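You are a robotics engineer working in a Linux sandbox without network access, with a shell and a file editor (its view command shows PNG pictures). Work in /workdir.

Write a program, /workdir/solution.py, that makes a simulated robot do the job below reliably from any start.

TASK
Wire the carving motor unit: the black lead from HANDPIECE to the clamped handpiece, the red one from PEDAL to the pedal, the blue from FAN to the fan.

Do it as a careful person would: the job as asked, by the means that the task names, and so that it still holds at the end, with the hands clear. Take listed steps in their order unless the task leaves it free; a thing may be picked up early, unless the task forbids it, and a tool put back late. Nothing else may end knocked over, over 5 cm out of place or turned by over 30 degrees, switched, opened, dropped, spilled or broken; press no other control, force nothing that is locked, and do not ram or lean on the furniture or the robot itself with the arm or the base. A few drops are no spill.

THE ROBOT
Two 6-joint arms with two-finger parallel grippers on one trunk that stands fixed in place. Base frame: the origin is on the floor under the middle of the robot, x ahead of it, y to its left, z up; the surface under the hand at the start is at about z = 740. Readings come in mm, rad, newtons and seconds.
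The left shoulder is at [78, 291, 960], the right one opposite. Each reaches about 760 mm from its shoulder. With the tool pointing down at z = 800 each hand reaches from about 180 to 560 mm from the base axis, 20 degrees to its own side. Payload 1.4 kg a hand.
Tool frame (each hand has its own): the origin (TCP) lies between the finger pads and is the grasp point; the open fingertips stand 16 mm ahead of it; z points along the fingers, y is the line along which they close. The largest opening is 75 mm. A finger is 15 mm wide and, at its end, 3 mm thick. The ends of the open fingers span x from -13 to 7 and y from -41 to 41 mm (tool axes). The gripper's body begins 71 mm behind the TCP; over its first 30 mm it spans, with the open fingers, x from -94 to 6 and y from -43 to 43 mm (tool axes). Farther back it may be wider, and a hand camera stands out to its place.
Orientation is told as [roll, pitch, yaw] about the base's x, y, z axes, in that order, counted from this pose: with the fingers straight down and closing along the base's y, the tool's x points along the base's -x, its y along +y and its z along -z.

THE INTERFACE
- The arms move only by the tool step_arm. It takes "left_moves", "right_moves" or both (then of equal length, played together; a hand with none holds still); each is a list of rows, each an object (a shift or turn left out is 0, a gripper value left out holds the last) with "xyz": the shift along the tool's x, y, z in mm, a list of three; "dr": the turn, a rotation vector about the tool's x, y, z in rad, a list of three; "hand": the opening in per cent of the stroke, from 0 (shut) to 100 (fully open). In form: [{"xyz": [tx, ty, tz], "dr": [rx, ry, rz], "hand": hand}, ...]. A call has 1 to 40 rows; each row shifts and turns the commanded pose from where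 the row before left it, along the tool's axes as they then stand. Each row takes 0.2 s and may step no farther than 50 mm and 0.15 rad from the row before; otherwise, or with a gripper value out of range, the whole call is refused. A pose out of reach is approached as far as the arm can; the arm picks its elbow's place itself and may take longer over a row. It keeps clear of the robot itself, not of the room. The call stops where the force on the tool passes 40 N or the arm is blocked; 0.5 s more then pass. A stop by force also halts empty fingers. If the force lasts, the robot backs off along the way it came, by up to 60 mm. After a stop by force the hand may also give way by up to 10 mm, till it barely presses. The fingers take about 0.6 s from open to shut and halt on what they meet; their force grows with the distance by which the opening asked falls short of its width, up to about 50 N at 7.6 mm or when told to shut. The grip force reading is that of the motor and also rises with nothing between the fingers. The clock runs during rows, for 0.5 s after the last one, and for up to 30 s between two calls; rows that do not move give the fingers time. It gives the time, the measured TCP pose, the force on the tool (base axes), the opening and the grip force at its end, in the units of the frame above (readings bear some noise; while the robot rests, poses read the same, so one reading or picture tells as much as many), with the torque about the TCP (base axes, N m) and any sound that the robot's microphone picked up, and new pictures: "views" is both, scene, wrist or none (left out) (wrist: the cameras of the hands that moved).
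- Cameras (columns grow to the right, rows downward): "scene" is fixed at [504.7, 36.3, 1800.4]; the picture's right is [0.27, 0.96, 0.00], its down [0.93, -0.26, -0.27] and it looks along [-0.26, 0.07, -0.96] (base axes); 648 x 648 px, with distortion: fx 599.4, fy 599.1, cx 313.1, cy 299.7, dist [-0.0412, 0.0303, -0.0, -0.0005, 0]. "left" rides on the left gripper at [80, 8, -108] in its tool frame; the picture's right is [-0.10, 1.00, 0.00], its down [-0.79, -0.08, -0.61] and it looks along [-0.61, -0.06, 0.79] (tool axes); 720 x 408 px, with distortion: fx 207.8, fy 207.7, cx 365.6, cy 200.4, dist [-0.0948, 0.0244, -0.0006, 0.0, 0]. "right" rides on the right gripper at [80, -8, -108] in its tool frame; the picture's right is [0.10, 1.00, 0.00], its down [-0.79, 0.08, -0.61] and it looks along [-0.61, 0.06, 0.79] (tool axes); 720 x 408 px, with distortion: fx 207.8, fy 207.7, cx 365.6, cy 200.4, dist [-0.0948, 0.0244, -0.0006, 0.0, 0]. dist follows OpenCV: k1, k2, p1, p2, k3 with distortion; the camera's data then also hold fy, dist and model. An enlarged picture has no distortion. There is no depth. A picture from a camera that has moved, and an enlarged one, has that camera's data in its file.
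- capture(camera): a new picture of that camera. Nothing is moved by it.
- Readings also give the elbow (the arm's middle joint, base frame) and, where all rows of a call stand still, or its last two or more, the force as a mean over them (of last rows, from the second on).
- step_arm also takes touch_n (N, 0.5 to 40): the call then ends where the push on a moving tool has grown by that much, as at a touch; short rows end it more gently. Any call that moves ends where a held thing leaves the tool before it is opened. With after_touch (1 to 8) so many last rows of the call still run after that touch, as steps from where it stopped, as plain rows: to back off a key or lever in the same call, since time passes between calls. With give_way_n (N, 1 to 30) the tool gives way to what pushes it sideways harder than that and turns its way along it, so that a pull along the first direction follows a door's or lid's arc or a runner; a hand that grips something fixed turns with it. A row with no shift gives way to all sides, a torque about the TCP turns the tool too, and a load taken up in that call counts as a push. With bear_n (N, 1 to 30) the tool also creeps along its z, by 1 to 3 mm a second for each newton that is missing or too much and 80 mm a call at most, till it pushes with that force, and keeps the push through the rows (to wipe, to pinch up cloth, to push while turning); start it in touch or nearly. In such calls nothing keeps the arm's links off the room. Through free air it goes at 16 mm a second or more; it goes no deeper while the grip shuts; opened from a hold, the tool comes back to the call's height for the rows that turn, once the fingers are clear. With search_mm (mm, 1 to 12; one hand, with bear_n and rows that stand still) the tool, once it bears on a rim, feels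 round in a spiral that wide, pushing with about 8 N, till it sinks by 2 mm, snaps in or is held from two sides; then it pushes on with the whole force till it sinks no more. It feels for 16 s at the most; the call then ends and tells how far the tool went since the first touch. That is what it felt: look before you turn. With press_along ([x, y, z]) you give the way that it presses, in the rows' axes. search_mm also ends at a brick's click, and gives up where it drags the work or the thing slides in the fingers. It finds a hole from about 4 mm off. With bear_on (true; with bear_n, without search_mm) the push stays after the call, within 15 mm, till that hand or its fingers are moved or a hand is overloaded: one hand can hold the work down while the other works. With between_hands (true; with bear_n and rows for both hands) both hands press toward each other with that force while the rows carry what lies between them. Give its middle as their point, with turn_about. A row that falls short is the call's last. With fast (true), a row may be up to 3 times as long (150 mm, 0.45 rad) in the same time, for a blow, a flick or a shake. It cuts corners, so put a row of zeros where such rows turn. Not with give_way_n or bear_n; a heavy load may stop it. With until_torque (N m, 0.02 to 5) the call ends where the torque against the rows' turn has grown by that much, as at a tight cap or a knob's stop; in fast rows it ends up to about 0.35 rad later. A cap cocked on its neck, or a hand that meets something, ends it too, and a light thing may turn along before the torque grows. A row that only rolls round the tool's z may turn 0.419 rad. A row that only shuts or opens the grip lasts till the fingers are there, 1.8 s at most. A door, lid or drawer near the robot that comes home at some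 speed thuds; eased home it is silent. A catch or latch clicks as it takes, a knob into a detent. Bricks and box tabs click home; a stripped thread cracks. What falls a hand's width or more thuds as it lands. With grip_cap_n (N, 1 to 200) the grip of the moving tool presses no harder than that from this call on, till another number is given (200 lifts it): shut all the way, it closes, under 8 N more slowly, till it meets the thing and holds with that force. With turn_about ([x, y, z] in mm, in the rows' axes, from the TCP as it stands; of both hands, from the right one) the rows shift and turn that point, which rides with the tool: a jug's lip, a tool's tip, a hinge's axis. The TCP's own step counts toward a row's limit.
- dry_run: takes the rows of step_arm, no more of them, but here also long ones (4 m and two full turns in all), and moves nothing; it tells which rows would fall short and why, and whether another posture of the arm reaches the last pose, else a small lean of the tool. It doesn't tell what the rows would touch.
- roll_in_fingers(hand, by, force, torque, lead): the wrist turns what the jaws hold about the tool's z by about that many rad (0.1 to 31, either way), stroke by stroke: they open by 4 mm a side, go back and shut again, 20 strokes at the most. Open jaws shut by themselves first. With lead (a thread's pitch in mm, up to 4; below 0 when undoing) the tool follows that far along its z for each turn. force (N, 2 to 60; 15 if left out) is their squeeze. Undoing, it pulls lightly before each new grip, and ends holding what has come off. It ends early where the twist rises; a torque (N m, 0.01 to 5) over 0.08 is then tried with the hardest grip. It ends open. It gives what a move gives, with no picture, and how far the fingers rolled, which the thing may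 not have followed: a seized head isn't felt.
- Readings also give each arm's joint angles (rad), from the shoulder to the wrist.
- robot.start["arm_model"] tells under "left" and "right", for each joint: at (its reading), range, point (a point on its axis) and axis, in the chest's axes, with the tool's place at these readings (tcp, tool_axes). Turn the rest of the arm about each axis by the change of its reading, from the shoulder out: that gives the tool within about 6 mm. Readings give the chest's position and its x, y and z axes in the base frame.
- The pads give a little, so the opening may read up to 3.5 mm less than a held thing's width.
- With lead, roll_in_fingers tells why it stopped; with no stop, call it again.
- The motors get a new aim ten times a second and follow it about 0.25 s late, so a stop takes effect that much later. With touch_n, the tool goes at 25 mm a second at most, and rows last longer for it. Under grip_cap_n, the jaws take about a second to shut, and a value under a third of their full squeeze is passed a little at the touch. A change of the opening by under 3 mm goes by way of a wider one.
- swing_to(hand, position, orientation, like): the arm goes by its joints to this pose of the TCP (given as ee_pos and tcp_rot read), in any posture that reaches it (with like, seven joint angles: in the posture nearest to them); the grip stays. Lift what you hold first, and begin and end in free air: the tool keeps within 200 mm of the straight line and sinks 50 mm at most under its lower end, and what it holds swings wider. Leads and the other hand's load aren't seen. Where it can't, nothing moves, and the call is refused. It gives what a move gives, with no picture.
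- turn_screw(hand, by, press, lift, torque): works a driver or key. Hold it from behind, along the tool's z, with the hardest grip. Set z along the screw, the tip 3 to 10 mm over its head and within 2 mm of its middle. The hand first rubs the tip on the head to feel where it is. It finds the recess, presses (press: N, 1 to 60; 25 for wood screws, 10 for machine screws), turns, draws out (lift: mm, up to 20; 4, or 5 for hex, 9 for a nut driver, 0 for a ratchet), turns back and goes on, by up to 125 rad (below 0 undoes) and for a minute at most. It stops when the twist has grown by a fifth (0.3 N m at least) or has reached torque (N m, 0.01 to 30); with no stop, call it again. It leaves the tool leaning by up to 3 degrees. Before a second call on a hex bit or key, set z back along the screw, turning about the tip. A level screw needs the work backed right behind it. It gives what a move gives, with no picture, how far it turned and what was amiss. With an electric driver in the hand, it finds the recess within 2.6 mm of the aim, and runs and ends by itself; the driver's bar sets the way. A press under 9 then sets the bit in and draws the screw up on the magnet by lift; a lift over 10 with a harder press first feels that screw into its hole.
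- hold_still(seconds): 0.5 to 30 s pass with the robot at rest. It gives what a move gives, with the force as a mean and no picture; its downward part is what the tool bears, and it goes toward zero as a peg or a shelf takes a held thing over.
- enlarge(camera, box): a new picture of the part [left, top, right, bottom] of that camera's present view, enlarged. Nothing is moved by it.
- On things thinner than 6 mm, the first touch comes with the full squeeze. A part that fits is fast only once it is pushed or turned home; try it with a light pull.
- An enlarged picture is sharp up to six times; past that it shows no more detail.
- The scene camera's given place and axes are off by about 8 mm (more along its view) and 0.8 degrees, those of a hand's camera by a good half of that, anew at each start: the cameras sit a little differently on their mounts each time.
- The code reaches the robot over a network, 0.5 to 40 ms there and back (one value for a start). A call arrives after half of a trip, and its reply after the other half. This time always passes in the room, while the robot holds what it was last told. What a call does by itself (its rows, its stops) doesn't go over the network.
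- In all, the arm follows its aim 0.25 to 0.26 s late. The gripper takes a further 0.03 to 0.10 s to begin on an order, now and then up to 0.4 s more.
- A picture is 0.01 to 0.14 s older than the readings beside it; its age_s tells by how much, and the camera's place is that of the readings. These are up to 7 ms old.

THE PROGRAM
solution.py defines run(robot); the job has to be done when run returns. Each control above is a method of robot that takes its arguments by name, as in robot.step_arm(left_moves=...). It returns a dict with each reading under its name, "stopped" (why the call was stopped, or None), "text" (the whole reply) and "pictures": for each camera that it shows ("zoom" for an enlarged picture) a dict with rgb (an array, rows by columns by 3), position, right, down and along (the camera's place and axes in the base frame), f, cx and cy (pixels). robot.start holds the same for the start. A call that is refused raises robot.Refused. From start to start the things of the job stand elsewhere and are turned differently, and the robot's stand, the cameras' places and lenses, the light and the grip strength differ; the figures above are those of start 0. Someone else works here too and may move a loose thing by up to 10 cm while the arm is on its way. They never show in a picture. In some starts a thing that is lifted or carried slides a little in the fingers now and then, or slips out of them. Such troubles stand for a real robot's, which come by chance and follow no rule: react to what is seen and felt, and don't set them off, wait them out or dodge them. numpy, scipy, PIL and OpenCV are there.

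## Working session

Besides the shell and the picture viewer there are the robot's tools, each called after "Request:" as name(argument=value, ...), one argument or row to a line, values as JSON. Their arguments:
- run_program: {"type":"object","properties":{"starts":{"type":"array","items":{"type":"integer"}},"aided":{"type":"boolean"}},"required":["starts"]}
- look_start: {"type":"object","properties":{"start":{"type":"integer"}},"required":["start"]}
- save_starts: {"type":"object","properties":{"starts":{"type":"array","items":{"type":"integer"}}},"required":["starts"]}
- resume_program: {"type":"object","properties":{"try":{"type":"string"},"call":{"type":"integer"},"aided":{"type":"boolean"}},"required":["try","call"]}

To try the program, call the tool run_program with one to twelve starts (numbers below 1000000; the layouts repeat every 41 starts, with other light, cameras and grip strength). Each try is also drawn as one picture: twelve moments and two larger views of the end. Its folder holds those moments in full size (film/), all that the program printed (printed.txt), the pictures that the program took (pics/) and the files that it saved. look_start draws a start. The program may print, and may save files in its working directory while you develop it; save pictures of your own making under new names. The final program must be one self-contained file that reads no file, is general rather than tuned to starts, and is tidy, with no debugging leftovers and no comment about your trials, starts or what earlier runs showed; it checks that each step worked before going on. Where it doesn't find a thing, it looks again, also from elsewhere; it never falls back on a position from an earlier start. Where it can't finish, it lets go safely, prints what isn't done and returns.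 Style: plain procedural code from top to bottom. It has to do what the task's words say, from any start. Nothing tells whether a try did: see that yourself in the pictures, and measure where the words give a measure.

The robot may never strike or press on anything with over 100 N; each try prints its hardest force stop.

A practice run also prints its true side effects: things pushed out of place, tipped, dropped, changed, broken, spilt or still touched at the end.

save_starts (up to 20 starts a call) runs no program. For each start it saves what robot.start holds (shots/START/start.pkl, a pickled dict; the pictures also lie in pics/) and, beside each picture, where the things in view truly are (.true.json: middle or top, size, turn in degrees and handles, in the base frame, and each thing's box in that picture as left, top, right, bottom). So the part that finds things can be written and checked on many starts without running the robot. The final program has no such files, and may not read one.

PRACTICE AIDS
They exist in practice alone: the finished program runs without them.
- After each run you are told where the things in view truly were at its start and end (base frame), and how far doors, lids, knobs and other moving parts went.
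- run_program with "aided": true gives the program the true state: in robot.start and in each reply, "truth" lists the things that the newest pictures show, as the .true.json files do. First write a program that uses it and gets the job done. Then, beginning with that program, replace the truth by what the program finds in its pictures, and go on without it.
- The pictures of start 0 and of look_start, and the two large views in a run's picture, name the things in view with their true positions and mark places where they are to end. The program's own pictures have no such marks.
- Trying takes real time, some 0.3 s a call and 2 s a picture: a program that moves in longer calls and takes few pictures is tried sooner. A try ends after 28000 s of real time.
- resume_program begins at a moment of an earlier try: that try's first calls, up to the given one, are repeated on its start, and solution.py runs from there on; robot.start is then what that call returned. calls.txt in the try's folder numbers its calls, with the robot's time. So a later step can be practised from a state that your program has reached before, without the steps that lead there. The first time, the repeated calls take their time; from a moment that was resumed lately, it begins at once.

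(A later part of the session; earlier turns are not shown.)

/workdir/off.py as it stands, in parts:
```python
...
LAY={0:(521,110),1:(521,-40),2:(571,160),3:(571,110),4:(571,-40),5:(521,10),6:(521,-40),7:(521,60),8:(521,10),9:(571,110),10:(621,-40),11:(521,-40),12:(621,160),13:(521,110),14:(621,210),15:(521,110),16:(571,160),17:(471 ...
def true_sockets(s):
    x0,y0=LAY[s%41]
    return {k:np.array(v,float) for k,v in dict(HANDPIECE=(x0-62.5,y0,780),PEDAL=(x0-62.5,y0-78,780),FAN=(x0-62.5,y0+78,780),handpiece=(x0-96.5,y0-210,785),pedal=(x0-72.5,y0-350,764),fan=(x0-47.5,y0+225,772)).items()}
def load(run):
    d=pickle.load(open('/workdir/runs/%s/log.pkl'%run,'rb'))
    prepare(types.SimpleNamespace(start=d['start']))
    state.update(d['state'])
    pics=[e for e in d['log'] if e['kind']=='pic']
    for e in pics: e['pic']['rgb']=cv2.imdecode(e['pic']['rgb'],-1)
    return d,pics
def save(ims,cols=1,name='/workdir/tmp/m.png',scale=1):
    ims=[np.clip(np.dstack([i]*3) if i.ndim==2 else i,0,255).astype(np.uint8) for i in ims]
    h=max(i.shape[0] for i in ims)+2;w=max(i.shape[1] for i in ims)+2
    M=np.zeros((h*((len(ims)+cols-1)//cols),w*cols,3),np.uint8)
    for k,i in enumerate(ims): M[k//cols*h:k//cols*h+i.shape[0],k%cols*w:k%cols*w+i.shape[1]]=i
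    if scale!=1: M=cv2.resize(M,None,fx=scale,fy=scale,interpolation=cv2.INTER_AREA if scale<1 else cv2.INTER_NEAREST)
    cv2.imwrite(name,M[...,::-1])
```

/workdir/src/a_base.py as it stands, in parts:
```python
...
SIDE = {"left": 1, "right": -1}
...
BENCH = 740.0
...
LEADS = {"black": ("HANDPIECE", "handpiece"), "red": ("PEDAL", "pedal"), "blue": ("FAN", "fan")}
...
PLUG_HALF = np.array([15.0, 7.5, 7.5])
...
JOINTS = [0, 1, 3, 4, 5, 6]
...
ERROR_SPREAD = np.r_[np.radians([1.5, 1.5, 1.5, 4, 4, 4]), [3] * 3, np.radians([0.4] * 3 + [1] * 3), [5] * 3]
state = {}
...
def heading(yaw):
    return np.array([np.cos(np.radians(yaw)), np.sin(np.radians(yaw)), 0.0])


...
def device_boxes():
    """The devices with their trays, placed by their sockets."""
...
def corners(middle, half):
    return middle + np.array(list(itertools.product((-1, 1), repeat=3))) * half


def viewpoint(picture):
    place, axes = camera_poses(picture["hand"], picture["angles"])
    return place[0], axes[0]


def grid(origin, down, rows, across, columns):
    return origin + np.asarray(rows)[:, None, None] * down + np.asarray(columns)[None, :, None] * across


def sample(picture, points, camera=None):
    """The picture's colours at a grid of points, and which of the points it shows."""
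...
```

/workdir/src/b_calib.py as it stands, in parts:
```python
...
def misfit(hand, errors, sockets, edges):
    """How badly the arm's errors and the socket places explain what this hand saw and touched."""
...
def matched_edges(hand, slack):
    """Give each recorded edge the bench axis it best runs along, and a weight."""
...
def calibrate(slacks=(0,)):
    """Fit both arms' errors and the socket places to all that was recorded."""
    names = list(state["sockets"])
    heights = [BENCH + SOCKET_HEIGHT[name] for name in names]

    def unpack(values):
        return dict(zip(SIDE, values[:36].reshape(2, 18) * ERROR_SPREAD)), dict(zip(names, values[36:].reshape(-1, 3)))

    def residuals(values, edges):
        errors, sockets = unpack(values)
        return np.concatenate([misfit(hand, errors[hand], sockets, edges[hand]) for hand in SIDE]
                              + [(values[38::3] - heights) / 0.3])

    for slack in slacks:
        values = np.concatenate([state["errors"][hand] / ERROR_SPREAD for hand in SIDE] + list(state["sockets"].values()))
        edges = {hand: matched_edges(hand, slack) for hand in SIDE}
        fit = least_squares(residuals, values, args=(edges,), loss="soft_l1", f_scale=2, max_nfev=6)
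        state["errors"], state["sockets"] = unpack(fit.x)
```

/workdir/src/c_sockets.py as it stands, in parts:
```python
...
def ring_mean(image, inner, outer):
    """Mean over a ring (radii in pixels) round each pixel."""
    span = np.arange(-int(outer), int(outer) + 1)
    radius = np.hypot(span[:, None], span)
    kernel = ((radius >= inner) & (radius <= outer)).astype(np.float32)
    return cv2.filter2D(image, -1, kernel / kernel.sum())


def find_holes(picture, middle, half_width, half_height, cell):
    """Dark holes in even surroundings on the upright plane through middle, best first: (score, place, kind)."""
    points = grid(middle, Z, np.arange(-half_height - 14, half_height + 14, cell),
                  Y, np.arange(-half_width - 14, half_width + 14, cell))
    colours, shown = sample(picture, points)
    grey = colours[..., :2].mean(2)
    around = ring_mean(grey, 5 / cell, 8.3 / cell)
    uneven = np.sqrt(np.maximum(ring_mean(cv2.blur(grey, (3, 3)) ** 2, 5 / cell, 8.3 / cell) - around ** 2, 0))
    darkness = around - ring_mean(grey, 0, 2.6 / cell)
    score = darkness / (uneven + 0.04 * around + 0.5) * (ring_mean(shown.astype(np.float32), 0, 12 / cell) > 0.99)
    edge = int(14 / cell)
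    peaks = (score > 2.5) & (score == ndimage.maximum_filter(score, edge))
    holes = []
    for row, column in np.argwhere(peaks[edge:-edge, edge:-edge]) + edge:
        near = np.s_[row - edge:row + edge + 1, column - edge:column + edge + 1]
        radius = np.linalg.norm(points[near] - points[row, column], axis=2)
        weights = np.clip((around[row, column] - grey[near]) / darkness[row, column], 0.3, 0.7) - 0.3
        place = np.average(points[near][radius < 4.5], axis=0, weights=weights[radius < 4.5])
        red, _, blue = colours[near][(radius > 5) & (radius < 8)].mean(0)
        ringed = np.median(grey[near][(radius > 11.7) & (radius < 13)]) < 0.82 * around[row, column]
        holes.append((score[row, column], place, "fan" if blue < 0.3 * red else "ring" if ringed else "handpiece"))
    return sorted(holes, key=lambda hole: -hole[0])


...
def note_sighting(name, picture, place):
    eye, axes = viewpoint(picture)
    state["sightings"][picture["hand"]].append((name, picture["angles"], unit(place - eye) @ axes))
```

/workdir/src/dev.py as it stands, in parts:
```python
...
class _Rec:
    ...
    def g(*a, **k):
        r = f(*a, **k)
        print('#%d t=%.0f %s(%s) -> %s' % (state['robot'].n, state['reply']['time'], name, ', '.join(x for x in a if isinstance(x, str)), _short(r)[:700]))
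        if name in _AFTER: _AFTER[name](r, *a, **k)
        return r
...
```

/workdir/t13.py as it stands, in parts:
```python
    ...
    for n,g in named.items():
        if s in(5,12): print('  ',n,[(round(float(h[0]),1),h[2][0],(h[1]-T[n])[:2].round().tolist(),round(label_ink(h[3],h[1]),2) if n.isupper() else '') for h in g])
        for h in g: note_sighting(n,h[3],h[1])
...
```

```bash
cd /workdir && sed -i 's/max_nfev=6/max_nfev=40, ftol=1e-4/' src/b_calib.py && sed -i 's/score > 2.5/score > 3/' src/c_sockets.py && sed -i 's/if s in(5,12)/if 0/' t13.py && python t13.py
```

```text
0 16 16 2.1s
  spurious []
   [('HANDPIECE', [-0.8, 1.3, -0.0]), ('PEDAL', [0.1, 0.2, -0.0]), ('FAN', [-2.5, 1.6, 0.0]), ('handpiece', [0.6, -3.0, -0.0]), ('pedal', [-0.9, -4.7, 0.0]), ('fan', [-5.1, 1.9, 0.0])] 1.5s
   left [-0.1  0.2  0.2  0.7 -1.  -4.8  1.  -3.  -1.  -0.2  0.1 -0.  -0.1 -1.   0.  -2.8 -0.1 -0.6] res 0.23
   right [ 0.8  0.2 -0.5  2.8  3.7 -2.8 -0.4 -0.9  2.  -0.2  0.  -0.1  0.1 -0.7  0.3  2.8  0.1 -0.4] res 0.57
5 17 17 2.2s
  spurious []
   [('HANDPIECE', [-8.6, 0.4, 0.0]), ('PEDAL', [-8.4, -0.7, -0.0]), ('FAN', [-8.8, 1.5, -0.0]), ('handpiece', [-8.4, -0.5, 0.0]), ('pedal', [-8.9, -0.5, 0.0]), ('fan', [-11.4, 3.4, 0.0])] 0.9s
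   left [-0.3 -0.2  0.7  4.6 -0.5 -1.3 -0.8 -0.6  0.6  0.3 -0.1 -0.4 -0.4 -0.4  0.1  3.4  3.  -0.8] res 0.51
   right [ 0.2  0.3  0.1  1.8 -0.1  2.   0.4 -4.5 -4.5 -0.1  0.2 -0.1 -0.1 -1.   0.1 -3.4 -3.  -0.8] res 0.54
8 17 17 2.1s
  spurious []
   [('HANDPIECE', [11.8, -2.0, -0.0]), ('PEDAL', [11.9, -3.8, -0.0]), ('FAN', [11.5, -0.6, -0.0]), ('handpiece', [11.1, -5.4, 0.0]), ('pedal', [10.7, -7.1, 0.0]), ('fan', [10.2, 1.5, 0.0])] 1.0s
   left [ 0.2  0.7 -0.4 -0.3  0.8  4.1 -5.9 -0.1  5.9 -0.1  0.5  0.2  0.  -1.1 -0.1  0.8  3.2  1.2] res 0.19
   right [ 0.4  0.6 -0.6 -0.6  3.   2.5 -0.9 -3.7  5.3 -0.4  0.5  0.4 -0.1 -0.9  0.2 -0.8 -3.2  0.2] res 0.62
10 21 21 2.6s
  spurious []
   [('HANDPIECE', [0.1, -1.6, -0.0]), ('PEDAL', [-1.3, -2.2, 0.0]), ('FAN', [-0.2, -0.6, -0.0]), ('handpiece', [-1.4, -3.3, 0.0]), ('pedal', [-1.5, -4.3, 0.0]), ('fan', [-2.0, 0.7, 0.0])] 0.8s
   left [-0.1 -0.1  0.4  1.  -0.6 -0.9  0.8  0.1  2.8 -0.2  0.2  0.1  0.2 -0.8  0.  -1.7  0.8 -0.1] res 0.33
   right [-0.1  0.  -0.3  2.5  0.8 -0.7  1.5  4.5 -0.1 -0.6 -0.   0.1 -0.4 -0.5 -0.   1.7 -0.8 -2.1] res 0.50
12 23 23 2.6s
  spurious []
   [('HANDPIECE', [1.5, 3.1, 0.0]), ('PEDAL', [2.8, 1.6, -0.0]), ('FAN', [0.9, 4.1, 0.0]), ('handpiece', [3.6, -0.8, -0.0]), ('pedal', [1.5, -2.3, 0.0]), ('fan', [-0.1, 5.8, 0.0])] 1.2s
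   left [-0.2  0.5 -0.1  1.1  0.3  1.2  0.6 -2.   6.9 -0.2 -0.1  0.1 -0.2 -0.8  0.1 -1.8  3.6 -0. ] res 0.35
   right [-0.4  0.   0.1  1.7 -1.9 -1.7  0.1  4.2 -2.6 -0.5 -0.2 -0.1 -0.1 -0.9 -0.2  1.8 -3.6  0.1] res 0.51
17 15 15 2.0s
  spurious []
   [('HANDPIECE', [-3.2, 4.6, -0.0]), ('PEDAL', [-2.1, 4.0, 0.0]), ('FAN', [-4.6, 4.8, -0.0]), ('handpiece', [-1.4, 1.5, -0.0]), ('pedal', [-2.2, -0.7, 0.0]), ('fan', [-6.8, 5.0, 0.0])] 0.7s
   left [-0.3  0.   0.1  1.6  0.1 -2.3  4.9 -1.2  1.9  0.  -0.2  0.  -0.  -0.5  0.1 -1.3  0.8 -0.5] res 0.23
   right [ 0.5 -0.2  0.1  2.1  2.1  1.9 -2.8 -1.8  3.6  0.  -0.3  0.  -0.4 -0.3  0.2  1.3 -0.8  0.3] res 0.38
```

```bash
cd /workdir && cat > t14.py <<'E'
exec(open('off.py').read())
ims=[]
for s in (0,5,8,10,12,17):
    d,pics=load('011_start%d'%s); state.update(pickle.load(open('tmp/state%d.pkl'%s,'rb')))
    tops=[e for e in pics if e['by']=='run'][6:]
    o=state['sockets']['HANDPIECE']*[1,1,0]+[0,0,BENCH+7.5]
    for e,r in zip(tops,(np.arange(-420,150,.75),np.arange(-70,500,.75))):
        c,sh=sample(e['pic'],grid(o,-X,np.arange(-10,220,.75),-Y,r))
        ims.append(c*sh[...,None])
save(ims,2)
E
python t14.py
```

```text
(no output)
```

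View /workdir/tmp/m.png

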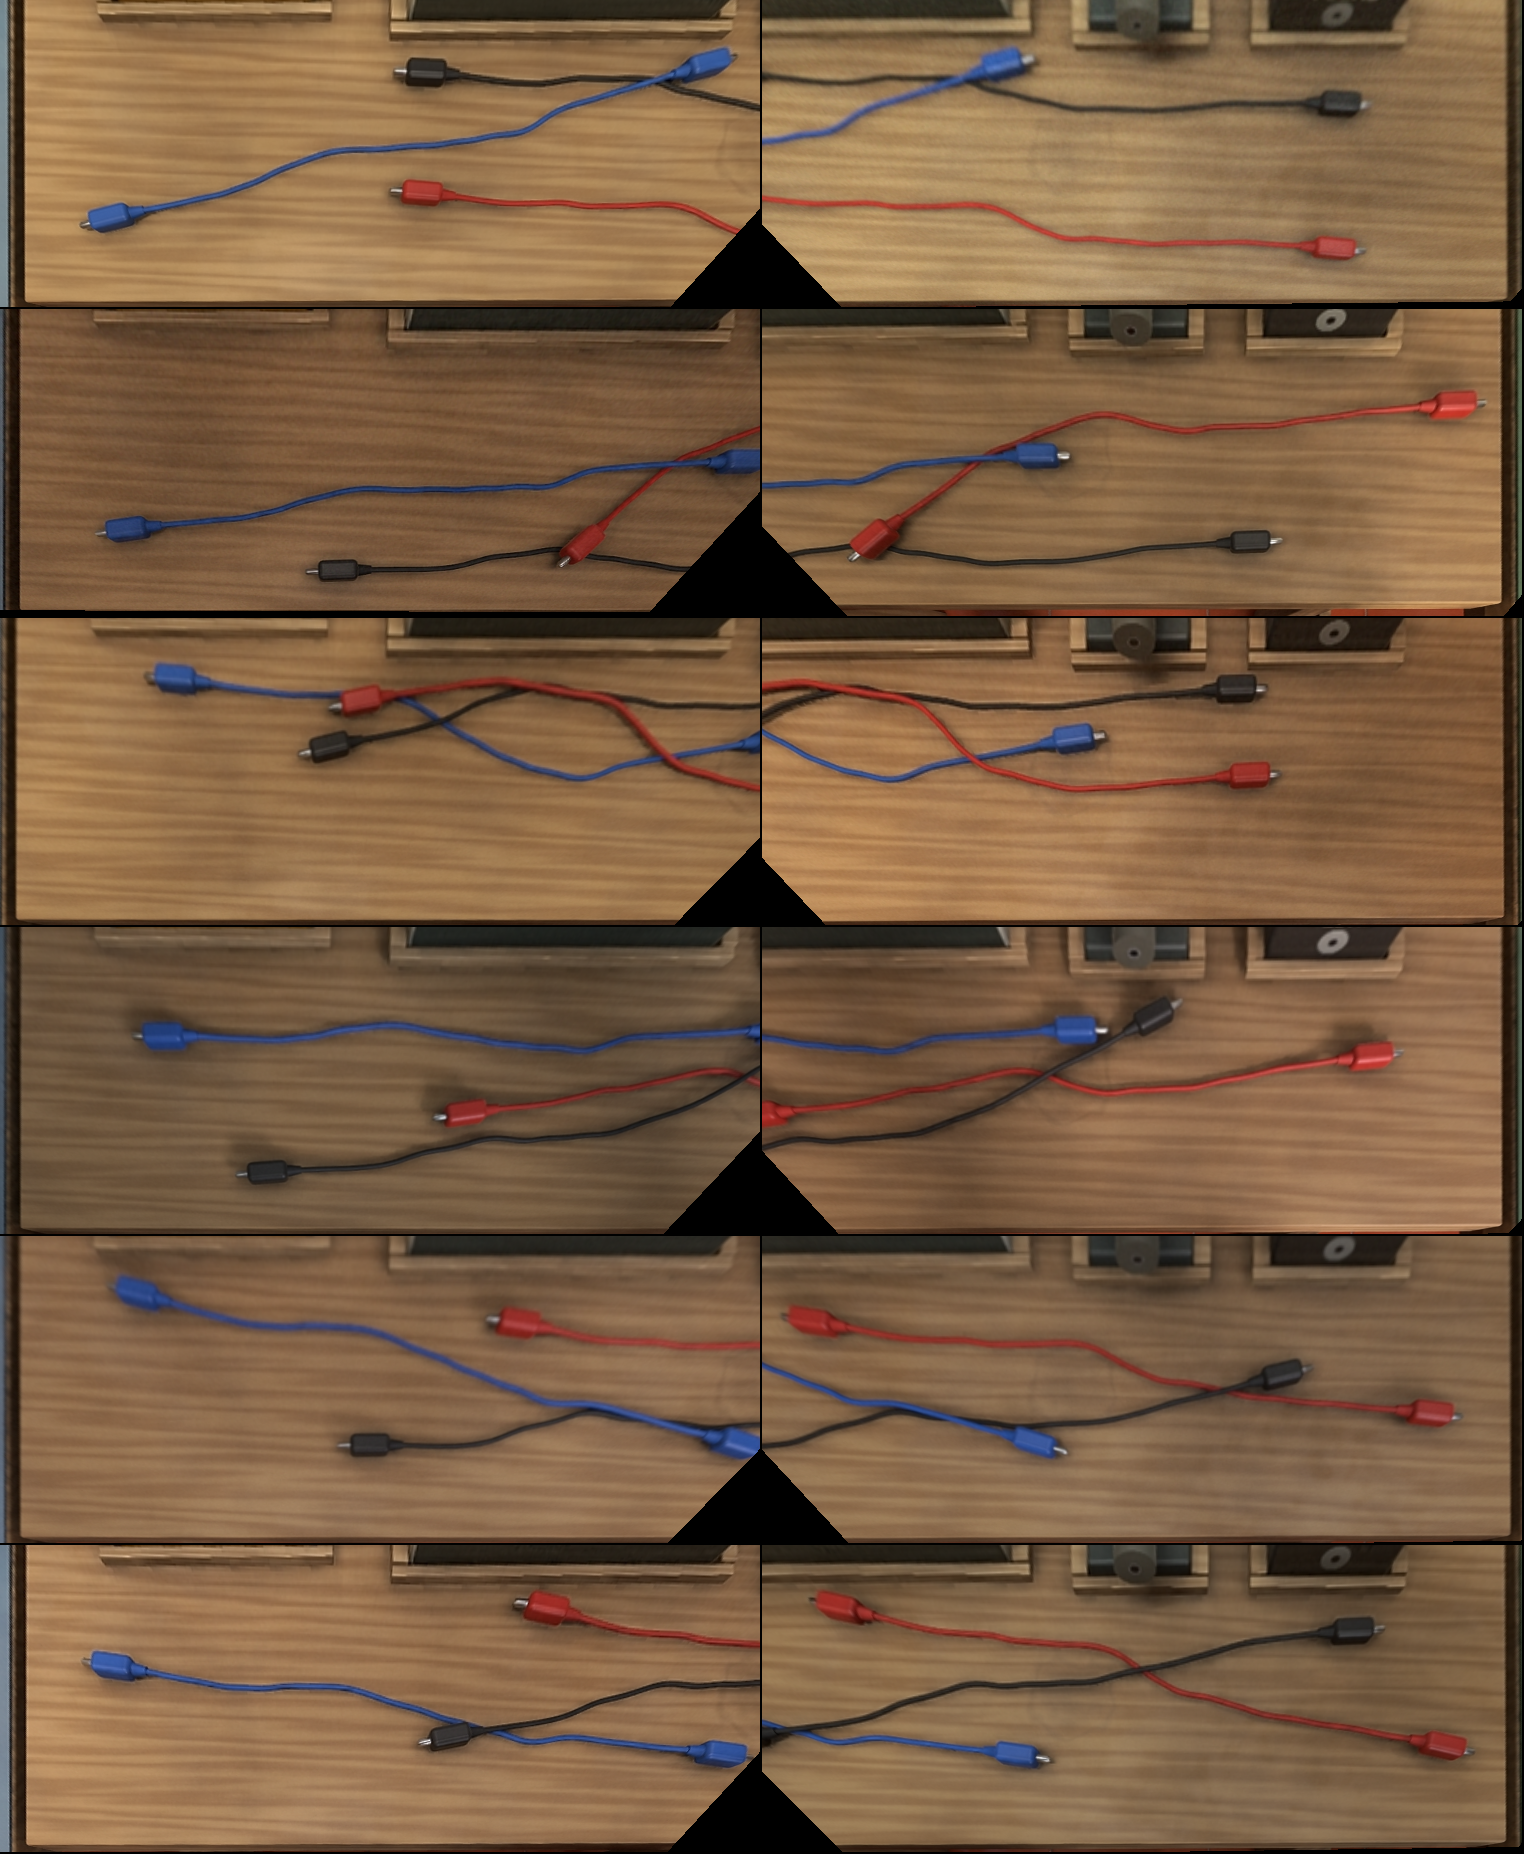

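```bash
cd /workdir && cat > src/d_plugs.py <<'E'
# ---------------------------------------------------------------- leads and plugs

def bench_view(picture, low, high, cell, height=PLUG_HALF[2]):
    """The picture laid on the bench between two corners: its points, and masks of wood and of each lead."""
    points = grid((BENCH + height) * Z, X, np.arange(low[0], high[0], cell), Y, np.arange(low[1], high[1], cell))
    colours, shown = sample(picture, points)
    eye, axes = viewpoint(picture)
    rays = (points - eye) @ axes
    shown &= (rays[..., 1] < -0.15 * rays[..., 2]) | (np.abs(rays[..., 0]) > 0.75 * rays[..., 2])
    for box_low, box_high in device_boxes():
        if box_low[2] < BENCH:
            shown &= ~((points[..., 0] > box_low[0] + 8) & (points[..., 1] > box_low[1]) & (points[..., 1] < box_high[1]))
    bench = shown & on_bench(points)
    view = {"points": points, "cell": cell, "eye": eye, "shown": shown}
    if bench.sum() < 100:
        return dict(view, **{name: bench & False for name in ("wood", *LEADS)})
    colours = cv2.GaussianBlur(colours, (0, 0), 0.7) + 4
    red, green, blue = np.log(colours / np.median(colours[bench], axis=0)).transpose(2, 0, 1)
    view["red"] = shown & (red - green > 0.42)
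    view["blue"] = shown & (blue - red > 1.0) & (2 * blue - red > 1.15) | shown & (blue - red > 1.7)
    view["black"] = shown & (red + 1.2 * (red - blue) < -1.35) & (red < -0.55) & ~view["red"] & ~view["blue"]
    view["wood"] = shown & (np.abs(red - green) < 0.2) & (np.abs(red - blue) < 0.4) & (red > -1.2)
    return view


def on_bench(points, margin=0):
    low, high = state["bench"]
    return ((points[..., :2] > low + margin) & (points[..., :2] < high - margin)).all(-1)


def plug_pattern(view, middle, yaw):
    """What a plug should look like in the view: positive on its outline's inside, negative just outside."""
    reach = int(42 / view["cell"])
    axes = np.array([heading(yaw), heading(yaw + 90), Z])

    def outline(points):
        rays = middle + points @ axes - view["eye"]
        flat = view["eye"] + rays * (middle[2] - view["eye"][2]) / rays[:, 2:] - middle
        hull = cv2.convexHull(np.round((flat[:, 1::-1] / view["cell"] + reach) * 16).astype(np.int32))
        return cv2.fillConvexPoly(np.zeros((2 * reach + 1,) * 2, np.uint8), hull, 1, shift=4)

    body = outline(np.vstack([corners(0, PLUG_HALF - 2 + 2 * axis) for axis in np.eye(3)]))
    tail = outline(corners(-22 * X, [8, 2, 2])) & ~body
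    band = cv2.dilate(body | outline(corners(22 * X, [4, 1, 1])), disc(4 / view["cell"]))
    band &= ~body & ~outline(corners(-22 * X, [8, 4, 4]))
    return ((body + tail) / (body + tail).sum() - band / band.sum()).astype(np.float32)


def disc(radius):
    return cv2.getStructuringElement(cv2.MORPH_ELLIPSE, (2 * int(radius) + 1,) * 2)


def find_plugs(view, colour):
    """The plugs of a colour that lie in the view, best first."""
    others = np.any([view[other] for other in LEADS if other != colour], axis=0) | ~view["shown"]
    edge = int(56 / view["cell"])
    evidence = np.pad(view[colour] + 0.3 * others, edge, constant_values=0.3).astype(np.float32)
    filled = ring_mean(view[colour].astype(np.float32), 0, 9 / view["cell"])
    filled = cv2.GaussianBlur(filled, (0, 0), 3 / view["cell"]) * on_bench(view["points"], -8)
    plugs = []
    for _ in range(8):
        row, column = np.unravel_index(filled.argmax(), filled.shape)
        if filled[row, column] < 0.45:
            break
        cv2.circle(filled, (int(column), int(row)), int(20 / view["cell"]), 0, -1)
        middle, patch = view["points"][row, column], evidence[row:row + 2 * edge + 1, column:column + 2 * edge + 1]

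        def fit(yaw):
            scores = cv2.matchTemplate(patch, plug_pattern(view, middle, yaw), cv2.TM_CCORR)
            shift = (np.array(np.unravel_index(scores.argmax(), scores.shape)) - len(scores) // 2) * view["cell"]
            return {"colour": colour, "score": scores.max(), "middle": middle + np.r_[shift, 0], "yaw": yaw}

        rough = max(map(fit, range(-180, 180, 12)), key=lambda plug: plug["score"])
        yaws = rough["yaw"] + np.arange(-12, 13, 1.5)
        scores = ndimage.gaussian_filter1d([fit(yaw)["score"] for yaw in yaws], 1.5, mode="nearest")
        plugs.append(fit(yaws[scores.argmax()]))
    return distinct([plug for plug in plugs if plug["score"] > 0.55])


def distinct(plugs):
    plugs = sorted(plugs, key=lambda plug: -plug["score"])
    return [plug for index, plug in enumerate(plugs)
            if all(np.linalg.norm(plug["middle"] - better["middle"]) > 22 for better in plugs[:index])]


def measure_bench(views):
    """The corners of the wooden bench top in front of the devices."""
    wood, shown = (np.any([view[name] for view in views], axis=0) for name in ("wood", "shown"))
    spans = []
    for axis in (1, 0):
        labels, _ = ndimage.label(wood.sum(axis) > 0.4 * shown.sum(axis) + 5)
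        spans.append(np.flatnonzero(labels == np.bincount(labels)[1:].argmax() + 1)[[0, -1]])
    low, high = views[0]["points"][tuple(spans)][:, :2]
    return low, np.array([state["bench"][1][0], high[1]])


E
cat >> off.py <<'E'
def true_plugs(truth):
    return [(t['name'].split()[0],np.array(t['centre'])) for t in truth if t['name'].endswith('plug')]
def paint(view,pic,plugs=()):
    c=sample(pic,view['points'])[0]*(0.35+0.4*view['wood']+0.25*view['shown'])[...,None]
    c[view['red']]=(255,0,0);c[view['blue']]=(0,80,255);c[view['black']]=(0,160,0)
    c=np.ascontiguousarray(c)
    for p in plugs:
        px=lambda q:tuple(((q-view['points'][0,0])[1::-1]/view['cell']).round().astype(int).tolist())
        cv2.line(c,px(p['middle']),px(p['middle']+25*heading(p['yaw'])),(255,255,255),1); cv2.circle(c,px(p['middle']),2,(255,255,255),-1)
    return c[::-1,::-1]
E
cat > t14.py <<'E'
exec(open('off.py').read())
ims=[]
for s in (0,5,8,10,12,17):
    d,pics=load('011_start%d'%s); state.update(pickle.load(open('tmp/state%d.pkl'%s,'rb')))
    tops=[e for e in pics if e['by']=='run'][6:]
    S=np.array(list(state['sockets'].values())); low,high=S.min(0)[:2]-[260,220],S.max(0)[:2]+[0,260]
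    state['bench']=(S.min(0)[:2]-[130,0],S.max(0)[:2]+[100,0])
    t=time.time()
    views=[bench_view(e['pic'],low,high,1.0) for e in tops]
    state['bench']=measure_bench(views)
    off=state['sockets']['HANDPIECE']-true_sockets(s)['HANDPIECE']
    print(s,np.array(state['bench'])-LAY[s]-off[:2])
    TP=true_plugs(d['start']['truth'])
    for v,e in zip(views,tops):
        P=sum([find_plugs(v,c) for c in LEADS],[])
        print('   ',['%s %.2f %s %.0f'%(p['colour'],p['score'],min((p['middle']-off-c for n,c in TP if n==p['colour']),key=np.linalg.norm)[:2],p['yaw']) for p in P])
        ims.append(paint(v,e['pic'],P))
    print(time.time()-t)
save(ims,2,scale=0.75)
E
python t14.py
```

```text
0 [[-282.1 -498. ]
 [  48.3  402. ]]
    ['black 0.58 [-5.1 -2. ] 81', 'red 0.83 [-6.1 -2. ] 84', 'red 0.76 [-101.1  102. ] 88', 'red 0.59 [-102.1  -98. ] -102', 'blue 0.74 [-5.1  1. ] -70', 'blue 0.73 [-6.1 -3. ] 104']
    ['black 0.60 [-3.1 -4. ] -86', 'red 0.81 [-4.1 -4. ] -94', 'blue 0.70 [-6.1 -2. ] -72']
1.0278704166412354
5 [[-278.3 -484.9]
 [  49.7  406.1]]
    ['red 0.81 [-4.3 -0.9] 134', 'blue 0.78 [-6.3  1.1] 96', 'blue 0.77 [-6.3  3.1] -87']
    ['red 0.88 [-1.3  1.1] 130', 'red 0.86 [-2.3  1.1] -87', 'blue 0.76 [-1.3  1.1] -90']
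1.0415902137756348
8 [[-282.2 -486.2]
 [  51.   408.8]]
    ['black 0.60 [-7.2 -0.2] 108', 'red 0.79 [-5.2  1.8] 102', 'red 0.60 [-180.2 -134.2] -92', 'red 0.60 [-181.2  -92.2] 90', 'blue 0.75 [-6.2  1.8] -78', 'blue 0.75 [-5.2  2.8] 82']
    ['black 0.67 [-7.2 -1.2] -87', 'red 0.84 [-6.2  1.8] 98', 'red 0.83 [-5.2 -2.2] -87', 'red 0.79 [-126.2   10.8] -92', 'red 0.79 [-125.2 -144.2] -90', 'red 0.77 [-126.2  -78.2] 90', 'red 0.56 [-126.2   47.8] -90', 'blue 0.72 [-6.2 -2.2] -80']
1.3185784816741943
10 [[-282.  -484.7]
 [  50.4  406.3]]
    ['black 0.60 [-5.   0.3] 90', 'red 0.85 [-6.  -1.7] 99', 'red 0.63 [-106.   -72.7] -92', 'red 0.56 [-105.   -18.7] -90', 'blue 0.85 [-7.  -0.7] -88', 'blue 0.84 [-6.   0.3] 90']
    ['red 0.83 [-6.   0.3] -86', 'red 0.81 [-7.  -2.7] 96', 'blue 0.84 [-7.  -0.7] -92']
1.16219162940979
12 [[-281.3 -492.4]
 [  50.9  407.6]]
    ['black 0.62 [-6.3 -0.4] 90', 'red 0.82 [-5.3 -1.4] 80', 'blue 0.82 [-6.3 -0.4] 74', 'blue 0.75 [-5.3  1.6] -106']
    ['black 0.60 [-3.3 -4.4] -70', 'red 0.87 [-4.3 -1.4] 80', 'red 0.82 [-4.3 -5.4] -96', 'blue 0.83 [-4.3 -3.4] -106']
1.0618855953216553
17 [[-280.6 -488.3]
 [  48.9  401.7]]
    ['black 0.70 [-0.6 -4.3] 94', 'red 0.86 [-5.6 -2.3] 76', 'red 0.74 [-194.6   -5.3] -93', 'red 0.66 [-195.6   91.7] -93', 'red 0.64 [-194.6   34.7] 90', 'red 0.57 [-193.6  341.7] 90', 'blue 0.78 [-4.6 -3.3] 80', 'blue 0.76 [-3.6 -0.3] -94']
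    ['black 0.71 [-3.6 -2.3] -84', 'red 0.86 [-4.6 -2.3] 75', 'red 0.84 [-2.6 -3.3] -100', 'blue 0.76 [-4.6 -2.3] -99']
1.124549388885498
```

View /workdir/tmp/m.png

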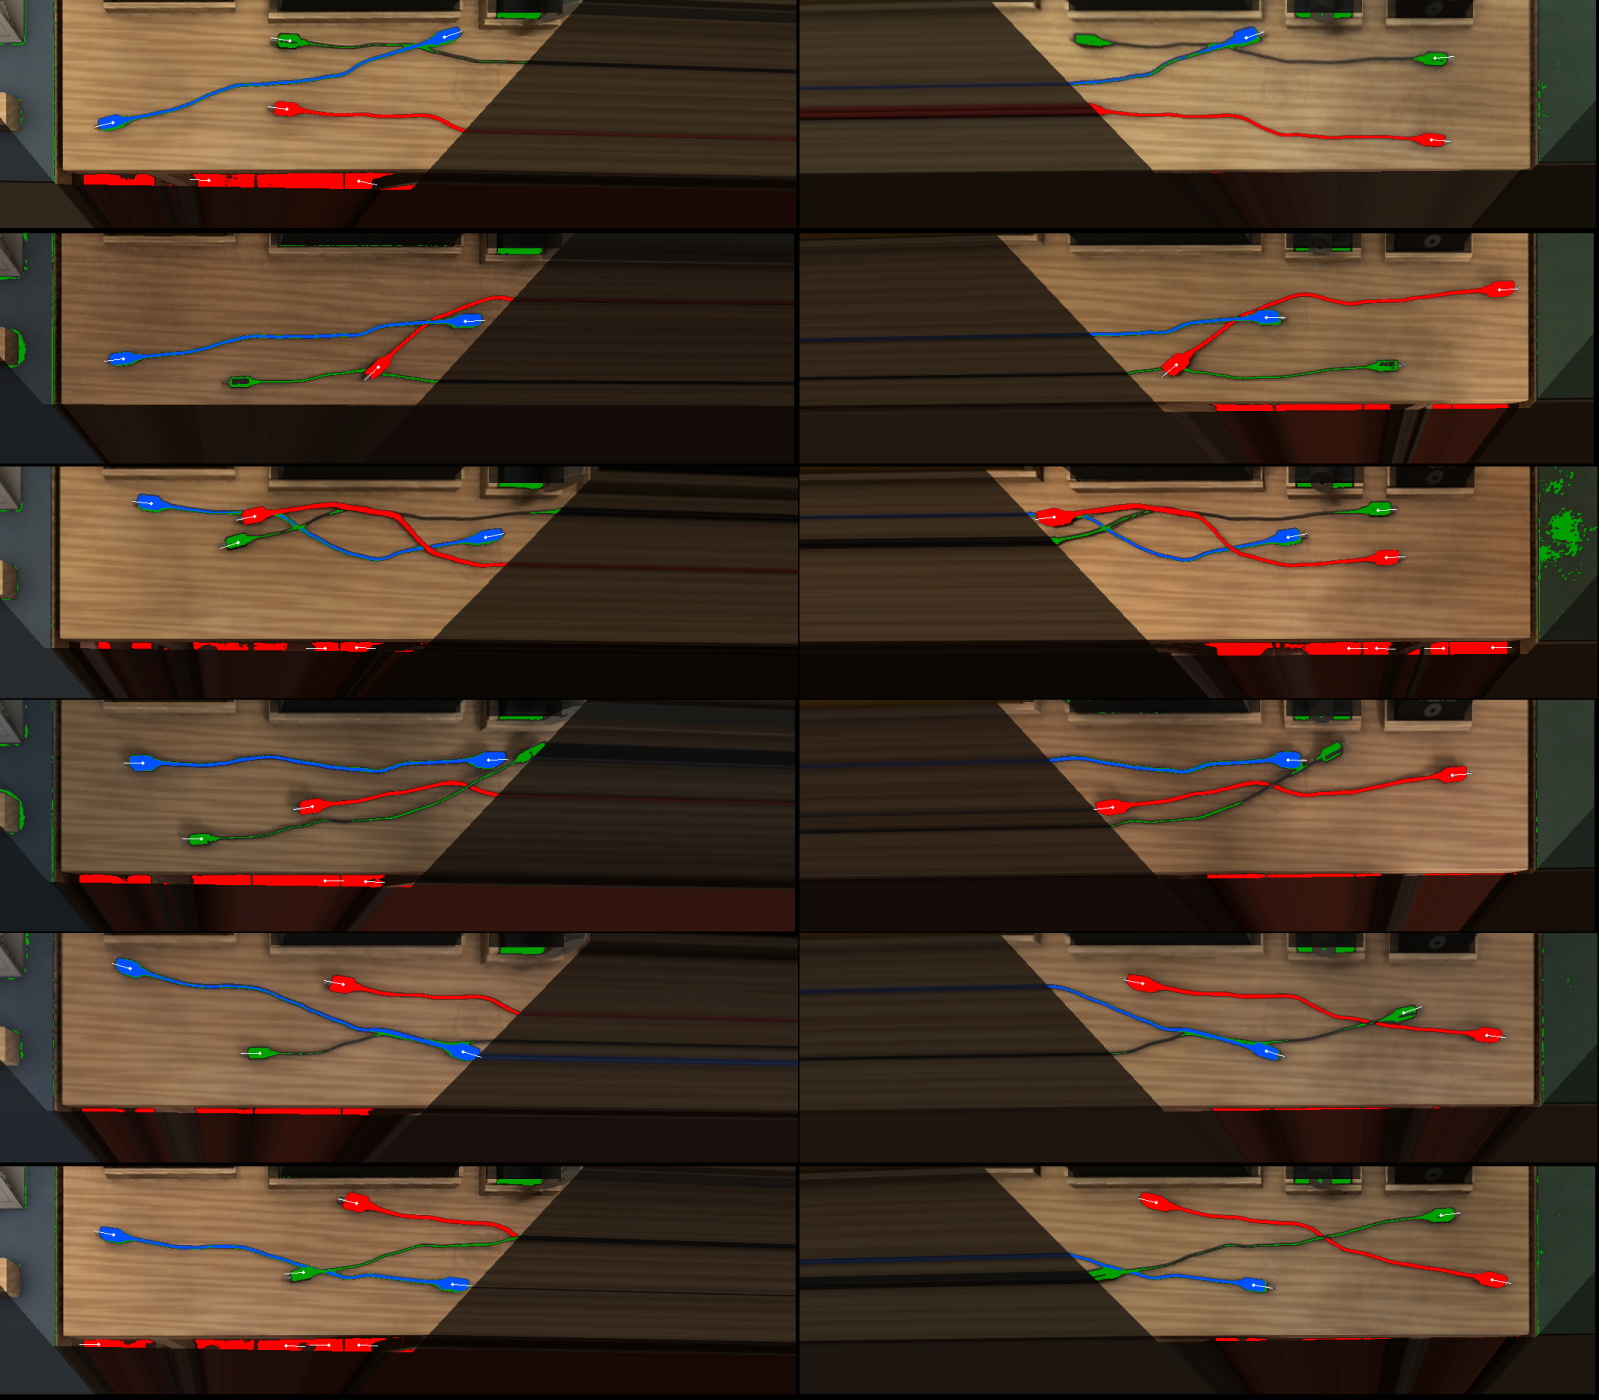

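```bash
cd /workdir && cat > t15.py <<'E'
exec(open('off.py').read())
U=np.r_[[np.pi/180]*6,1,1,1,[np.pi/180]*6,1,1,1]
for s in (0,5,8,10,12,17):
    d,pics=load('011_start%d'%s); state.update(pickle.load(open('tmp/state%d.pkl'%s,'rb')))
    tops=[e for e in pics if e['by']=='run'][6:]
    S=np.array(list(state['sockets'].values())); low,high=S.min(0)[:2]-[260,220],S.max(0)[:2]+[0,260]
    state['bench']=(S.min(0)[:2]-[160,100],S.max(0)[:2]+[100,150])
    TP=true_plugs(d['start']['truth']); T=true_sockets(s); T['fan'][0]-=2.5
    for e in tops:
        v=bench_view(e['pic'],low,high,1.0)
        for p in find_plugs(v,'red')+find_plugs(v,'blue'):
            k=min(range(6),key=lambda k:np.linalg.norm(TP[k][1]-p['middle'])+99*(TP[k][0]!=p['colour']))
            if np.linalg.norm(TP[k][1]-p['middle'])<25: T[k]=TP[k][1]+[0,0,.3]; note_sighting(k,e['pic'],p['middle'])
    for hand in SIDE:
        E=matched_edges(hand,0)
        f=least_squares(lambda v:misfit(hand,v*ERROR_SPREAD,T,E),state['errors'][hand]/ERROR_SPREAD)
        r=f.fun[-3*len(state['sightings'][hand]):].reshape(-1,3)
        print(s,hand,f.x*ERROR_SPREAD/U,np.linalg.norm(r,axis=1))
    print(d['start']['chest position'],d['start']['chest axes'], [e['reply']['chest position'] for e in d['log'] if e['kind']=='call' and 'chest position' in e['reply']][3:6])
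E
python t15.py
```

```text
0 left [-0.   0.7  1.  -0.3 -1.  -4.7  1.3 -3.  -1.2 -0.2  0.  -0.  -0.  -1.1  0.   1.8 -0.2  2.9] [0.5 1.  0.5 0.4 1.2 0.3 1.1 0.5 0.5 0.9 1.6 1.3 2. ]
0 right [ 0.9 -0.   0.5  2.3  3.6 -2.6 -0.1 -0.8  2.  -0.1 -0.1 -0.1  0.  -0.8  0.4 10.6  3.9  0.1] [0.5 0.5 1.5 0.  0.6 2.  1.  2.4]
[-0.0, 0.1, 960.2] [[1.0, 0.0, 0.0], [0.0, 1.0, 0.0], [0.0, 0.0, 1.0]] [[-0.0, 0.1, 960.2], [-0.0, 0.1, 960.2], [-0.0, 0.1, 960.2]]
5 left [-0.4  0.2  1.8  3.2 -0.6 -1.4 -0.7 -0.4  0.5  0.3 -0.1 -0.3 -0.4 -0.4  0.2 16.1 -0.2  3.6] [0.7 0.3 0.9 0.5 0.5 1.9 0.4 0.4 0.5 1.9 1.5]
5 right [ 0.1  0.5  0.4  1.2 -0.1  2.   0.5 -4.5 -4.4 -0.1  0.2 -0.1 -0.1 -1.   0.1  5.7 -2.4  1.3] [0.4 0.4 1.2 0.4 0.7 0.5 1.  0.4 0.5 0.9 1.1 1.1]
[0.1, -0.0, 960.0] [[1.0, 0.0, 0.0], [0.0, 1.0, 0.0], [0.0, 0.0, 1.0]] [[0.1, -0.0, 960.0], [0.1, -0.0, 960.0], [0.1, -0.0, 960.0]]
8 left [ 0.4  0.3  1.3 -1.5  0.7  4.3 -5.5 -0.3  5.5 -0.2  0.4  0.2  0.1 -1.1 -0.2 -1.4  2.8  4. ] [0.2 0.9 0.7 0.4 0.8 0.5 0.9 0.7 1.3 0.8 0.6]
8 right [ 0.6  0.4  0.8 -1.7  3.   2.8 -0.5 -3.3  5.  -0.2  0.5  0.4 -0.1 -0.9  0.3 -3.4  0.8  2.4] [0.4 1.8 0.6 0.5 0.8 1.  1.1 0.9 1.5 1.3 1.2 0.9]
[0.0, -0.0, 960.1] [[1.0, 0.0, 0.0], [0.0, 1.0, 0.0], [0.0, 0.0, 1.0]] [[0.0, -0.0, 960.1], [0.0, -0.0, 960.1], [0.0, -0.0, 960.1]]
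10 left [-0.3 -0.1  0.9  0.4 -0.6 -1.1  0.9  0.5  2.9 -0.1  0.1  0.2  0.2 -0.7  0.1  2.9 -0.6  0.7] [0.  1.3 0.2 0.1 1.2 1.3 0.7 1.  1.9 1.3 1.1]
10 right [-0.1 -0.1  0.6  1.8  0.7 -0.6  1.6  4.6 -0.3 -0.5 -0.   0.  -0.5 -0.5 -0.   7.8  1.9 -0.2] [0.5 0.8 1.  0.4 0.4 0.4 0.9 0.6 0.6 0.3 0.5 1.  0.4 1.4 1.  1.3]
[0.1, -0.1, 960.0] [[1.0, 0.0004, 0.0], [-0.0004, 1.0, 0.0], [0.0, 0.0, 1.0]] [[0.1, -0.1, 960.0], [0.1, -0.1, 960.0], [0.1, -0.1, 960.0]]
12 left [-0.2  0.3  1.   0.3  0.1  1.2  0.7 -2.   6.8 -0.2 -0.1  0.1 -0.1 -0.9  0.1  3.3 -0.1  1.8] [0.2 1.  0.5 0.5 0.8 0.1 0.9 0.1 0.4 0.7 0.4 0.7 0.7 0.7 1.5 0.7 1. ]
12 right [-0.5 -0.1  0.6  1.3 -2.  -1.8  0.2  4.1 -2.3 -0.5 -0.3 -0.1 -0.1 -0.9 -0.2  5.3 -0.4  0.1] [0.9 1.2 0.5 0.7 0.2 1.5 0.2 0.3 1.5 0.9 0.2 1. ]
[-0.0, -0.1, 959.9] [[1.0, 0.0004, 0.0], [-0.0004, 1.0, 0.0], [0.0, 0.0, 1.0]] [[-0.0, -0.1, 959.9], [-0.0, -0.1, 959.9], [-0.0, -0.1, 959.9]]
17 left [-0.1  0.6  0.7  0.6  0.1 -2.2  5.2 -1.4  1.9 -0.  -0.3  0.  -0.  -0.6  0.   3.8 -2.4  3.2] [0.8 0.2 0.7 0.3 1.1 0.8 0.5 0.6 0.5 0.7 1.8 1.5 0.5]
17 right [ 0.7 -0.4  1.5  1.   2.1  2.1 -2.4 -1.7  3.5  0.1 -0.4  0.1 -0.4 -0.4  0.3  9.9 -0.9  2.9] [0.9 1.  0.3 1.4 0.8 1.4 1.1 1.4]
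[0.2, 0.1, 960.0] [[1.0, 0.0, 0.0], [0.0, 1.0, 0.0], [0.0, 0.0, 1.0]] [[0.2, 0.1, 960.0], [0.2, 0.1, 960.0], [0.2, 0.1, 960.0]]
```

```bash
cd /workdir && cat > t16.py <<'E'
exec(open('off.py').read())
from scipy.sparse import lil_matrix
U=np.r_[[np.pi/180]*6,1,1,1,[np.pi/180]*6,1,1,1]
D=[]
for s in (0,5,8,10,12,17):
    d,pics=load('011_start%d'%s); state.update(pickle.load(open('tmp/state%d.pkl'%s,'rb')))
    tops=[e for e in pics if e['by']=='run'][6:]
    S=np.array(list(state['sockets'].values())); low,high=S.min(0)[:2]-[260,220],S.max(0)[:2]+[0,260]
    state['bench']=(S.min(0)[:2]-[160,100],S.max(0)[:2]+[100,150])
    TP=true_plugs(d['start']['truth']); T=true_sockets(s); T['fan'][0]-=2.5
    for e in tops:
        v=bench_view(e['pic'],low,high,1.0)
        for p in find_plugs(v,'red')+find_plugs(v,'blue'):
            k=min(range(6),key=lambda k:np.linalg.norm(TP[k][1]-p['middle'])+99*(TP[k][0]!=p['colour']))
            if np.linalg.norm(TP[k][1]-p['middle'])<25: T[k]=TP[k][1]+[0,0,.3]; note_sighting(k,e['pic'],p['middle'])
    for hand in SIDE:
        lagof={tuple(np.array(e['reply'][hand+'_joint angles'])[JOINTS]):e['command'][hand]-np.array(e['reply'][hand+'_joint angles'])[JOINTS] for e in d['log'] if e['kind']=='call' and e['name']=='step_arm'}
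        D.append((dict(state),hand,T,matched_edges(hand,0),lagof))
chain0=chain; G={}
def torque(hand,q):
    tcp,axes,P,A=chain0(hand,q,np.zeros(18))
    masses=[((P[:,1]+P[:,2])/2,1.2,1),((P[:,2]+P[:,3])/2,.8,2),(P[:,3],.4,2),(P[:,4],.4,3),(tcp+axes@[-38,0,-105.],.8,5)]
    t=np.zeros((len(tcp),6))
    for c,m,last in masses:
        for j in range(last+1): t[:,j]+=np.einsum('ni,ni->n',np.cross(c-P[:,j],[0,0,-m*9.81e-3]),A[:,j])
    return t
cache={}
def chain(hand,q,errors=None):
    q=np.atleast_2d(q); key=q.tobytes()
    if key not in cache: cache[key]=(torque(hand,q),np.array([G['lag'][tuple(x)] for x in q]))
    t,l=cache[key]
    return chain0(hand,q+t*G['c']+l*G['b']+G['g']*(q-[0,.4,2,.5,1.57,0]),errors)
def go(base,comp,back,geo,gain,label):
    sp=ERROR_SPREAD*np.r_[[1]*12,[base]*6]
    def one(k,v,sh):
        st,hand,T,E,lag=D[k]; state.update(st); G.update(lag=lag,c=sh[:6]*comp*np.array([0,.002,.003,.02,.03,.1]),b=sh[6:12]*back,g=v[18:]*gain)
        T={n:p+(geo*np.array([sh[12+i],0,sh[16+i]]) if isinstance(n,str) else 0) for n,p in T.items() for i in [dict(handpiece=1,pedal=2,fan=3).get(n,0)]}
        r=misfit(hand,v[:18]*sp,T,E); r[:18]=v[:18]; return np.r_[v[18:],r]
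    V=np.zeros((12,24)); sh=np.zeros(20)
    for it in range(4):
        H=np.eye(308)*np.r_[[0]*288,[1]*20]; g=np.r_[np.zeros(288),sh]; cost=0; sres=[]
        for k in range(12):
            x=np.r_[V[k],sh]; r=one(k,x[:24],x[24:]); cost+=r@r; sres+=list(r[-3*len(D[k][0]['sightings'][D[k][1]]):])
            J=np.array([(one(k,(x+1e-4*e)[:24],(x+1e-4*e)[24:])-r)/1e-4 for e in np.eye(44)]).T
            ix=np.r_[24*k:24*k+24,288:308]; H[np.ix_(ix,ix)]+=J.T@J; g[ix]+=J.T@r
        dx=-np.linalg.solve(H,g); V+=dx[:288].reshape(12,24); sh+=dx[288:]
    print(label,'cost %.0f sight rms %.2f'%(cost,np.sqrt(3*np.mean(np.square(sres)))),'shared',np.array2string(sh,precision=2)); print('    mean',(V[:,:18]*sp/U).mean(0),'\n    std ',(V[:,:18]*sp/U).std(0),V[:,18:].std(0))
go(1,0,0,0,0,'base'); go(1,0,0,3,0,'base+geo'); go(0,1,0,3,0,'comp+geo'); go(0,1,1,3,0,'comp+back+geo'); go(1,1,1,3,0,'all');go(1,1,1,3,.01,'all+gain')
E
python t16.py
```

```text
base cost 1069 sight rms 0.94 shared [0. 0. 0. 0. 0. 0. 0. 0. 0. 0. 0. 0. 0. 0. 0. 0. 0. 0. 0. 0.]
    mean [ 0.1  0.2  0.9  0.7  0.5 -0.2  0.1 -0.7  1.7 -0.1 -0.   0.  -0.1 -0.8  0.1  5.2  0.2  1.9] 
    std  [0.4 0.3 0.4 1.4 1.6 2.5 2.4 2.6 3.2 0.2 0.3 0.2 0.2 0.2 0.2 5.1 1.8 1.4] [0. 0. 0. 0. 0. 0.]
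base+geo cost 1030 sight rms 0.79 shared [ 0.    0.    0.    0.    0.    0.    0.    0.    0.    0.    0.    0.    0.81  0.79 -0.    0.68  0.27  0.37  0.76  0.51]
    mean [ 0.1  0.1  0.5  1.3  0.5 -0.2 -0.1 -0.7  1.8 -0.1 -0.   0.  -0.1 -0.8  0.1  5.8  0.2  1. ] 
    std  [0.4 0.3 0.4 1.3 1.6 2.5 2.4 2.6 3.2 0.2 0.3 0.2 0.2 0.2 0.2 5.3 1.9 1. ] [0. 0. 0. 0. 0. 0.]
comp+geo cost 1469 sight rms 1.52 shared [ 0.    0.57 -1.88  0.83 -1.05 -0.1   0.    0.    0.    0.    0.    0.    0.37  0.51 -0.01  0.57  0.47  0.44  0.55  0.48]
    mean [-0.2 -0.2  0.9  1.5  0.6 -0.4 -0.1 -0.5  2.4 -0.1 -0.1  0.1  0.   0.   0.   0.   0.   0. ] 
    std  [0.8 0.5 0.5 1.3 1.6 2.5 2.3 2.6 3.1 0.5 0.3 0.2 0.  0.  0.  0.  0.  0. ] [0. 0. 0. 0. 0. 0.]
comp+back+geo cost 1310 sight rms 1.16 shared [ 0.    0.22 -0.81  0.73 -0.2  -0.   -0.02 -0.    0.03  0.27  0.27  0.06 -0.69 -0.29  0.39  0.47  0.67  0.53 -0.17 -0.04]
    mean [-0.1 -0.1  0.2  1.3  0.6 -0.4  0.  -0.5  2.1 -0.1 -0.1  0.1  0.   0.   0.   0.   0.   0. ] 
    std  [0.8 0.6 0.5 1.3 1.6 2.5 2.4 2.6 3.1 0.4 0.3 0.2 0.  0.  0.  0.  0.  0. ] [0. 0. 0. 0. 0. 0.]
all cost 969 sight rms 0.55 shared [ 0.    0.28  0.09  0.26  0.32 -0.16 -0.11 -0.03 -0.02  0.07  0.16  0.02  0.07  0.28  0.26  0.73  0.64  0.64  0.51  0.36]
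    mean [ 0.   0.1  0.1  1.2  0.6 -0.3 -0.1 -0.7  1.8 -0.1  0.   0.  -0.1 -0.8  0.1  4.1  0.1  0.7] 
    std  [0.4 0.2 0.3 1.3 1.6 2.5 2.4 2.6 3.2 0.2 0.3 0.2 0.2 0.2 0.2 5.1 1.9 0.8] [0. 0. 0. 0. 0. 0.]
all+gain cost 955 sight rms 0.48 shared [ 0.    0.28  0.04  0.33  0.36 -0.12 -0.05 -0.02 -0.02  0.06  0.18  0.07  0.16  0.31  0.31  0.62  0.67  0.7   0.58  0.51]
    mean [ 0.   0.1  0.1  1.2  0.6 -0.3 -0.2 -0.7  1.7 -0.1  0.1  0.  -0.1 -0.8  0.1  3.8  0.2  0.5] 
    std  [0.4 0.2 0.2 1.3 1.6 2.5 2.3 2.7 3.2 0.2 0.2 0.2 0.2 0.2 0.1 4.7 1.7 0.6] [0.1 0.2 0.2 0.1 0.2 0.2]
```

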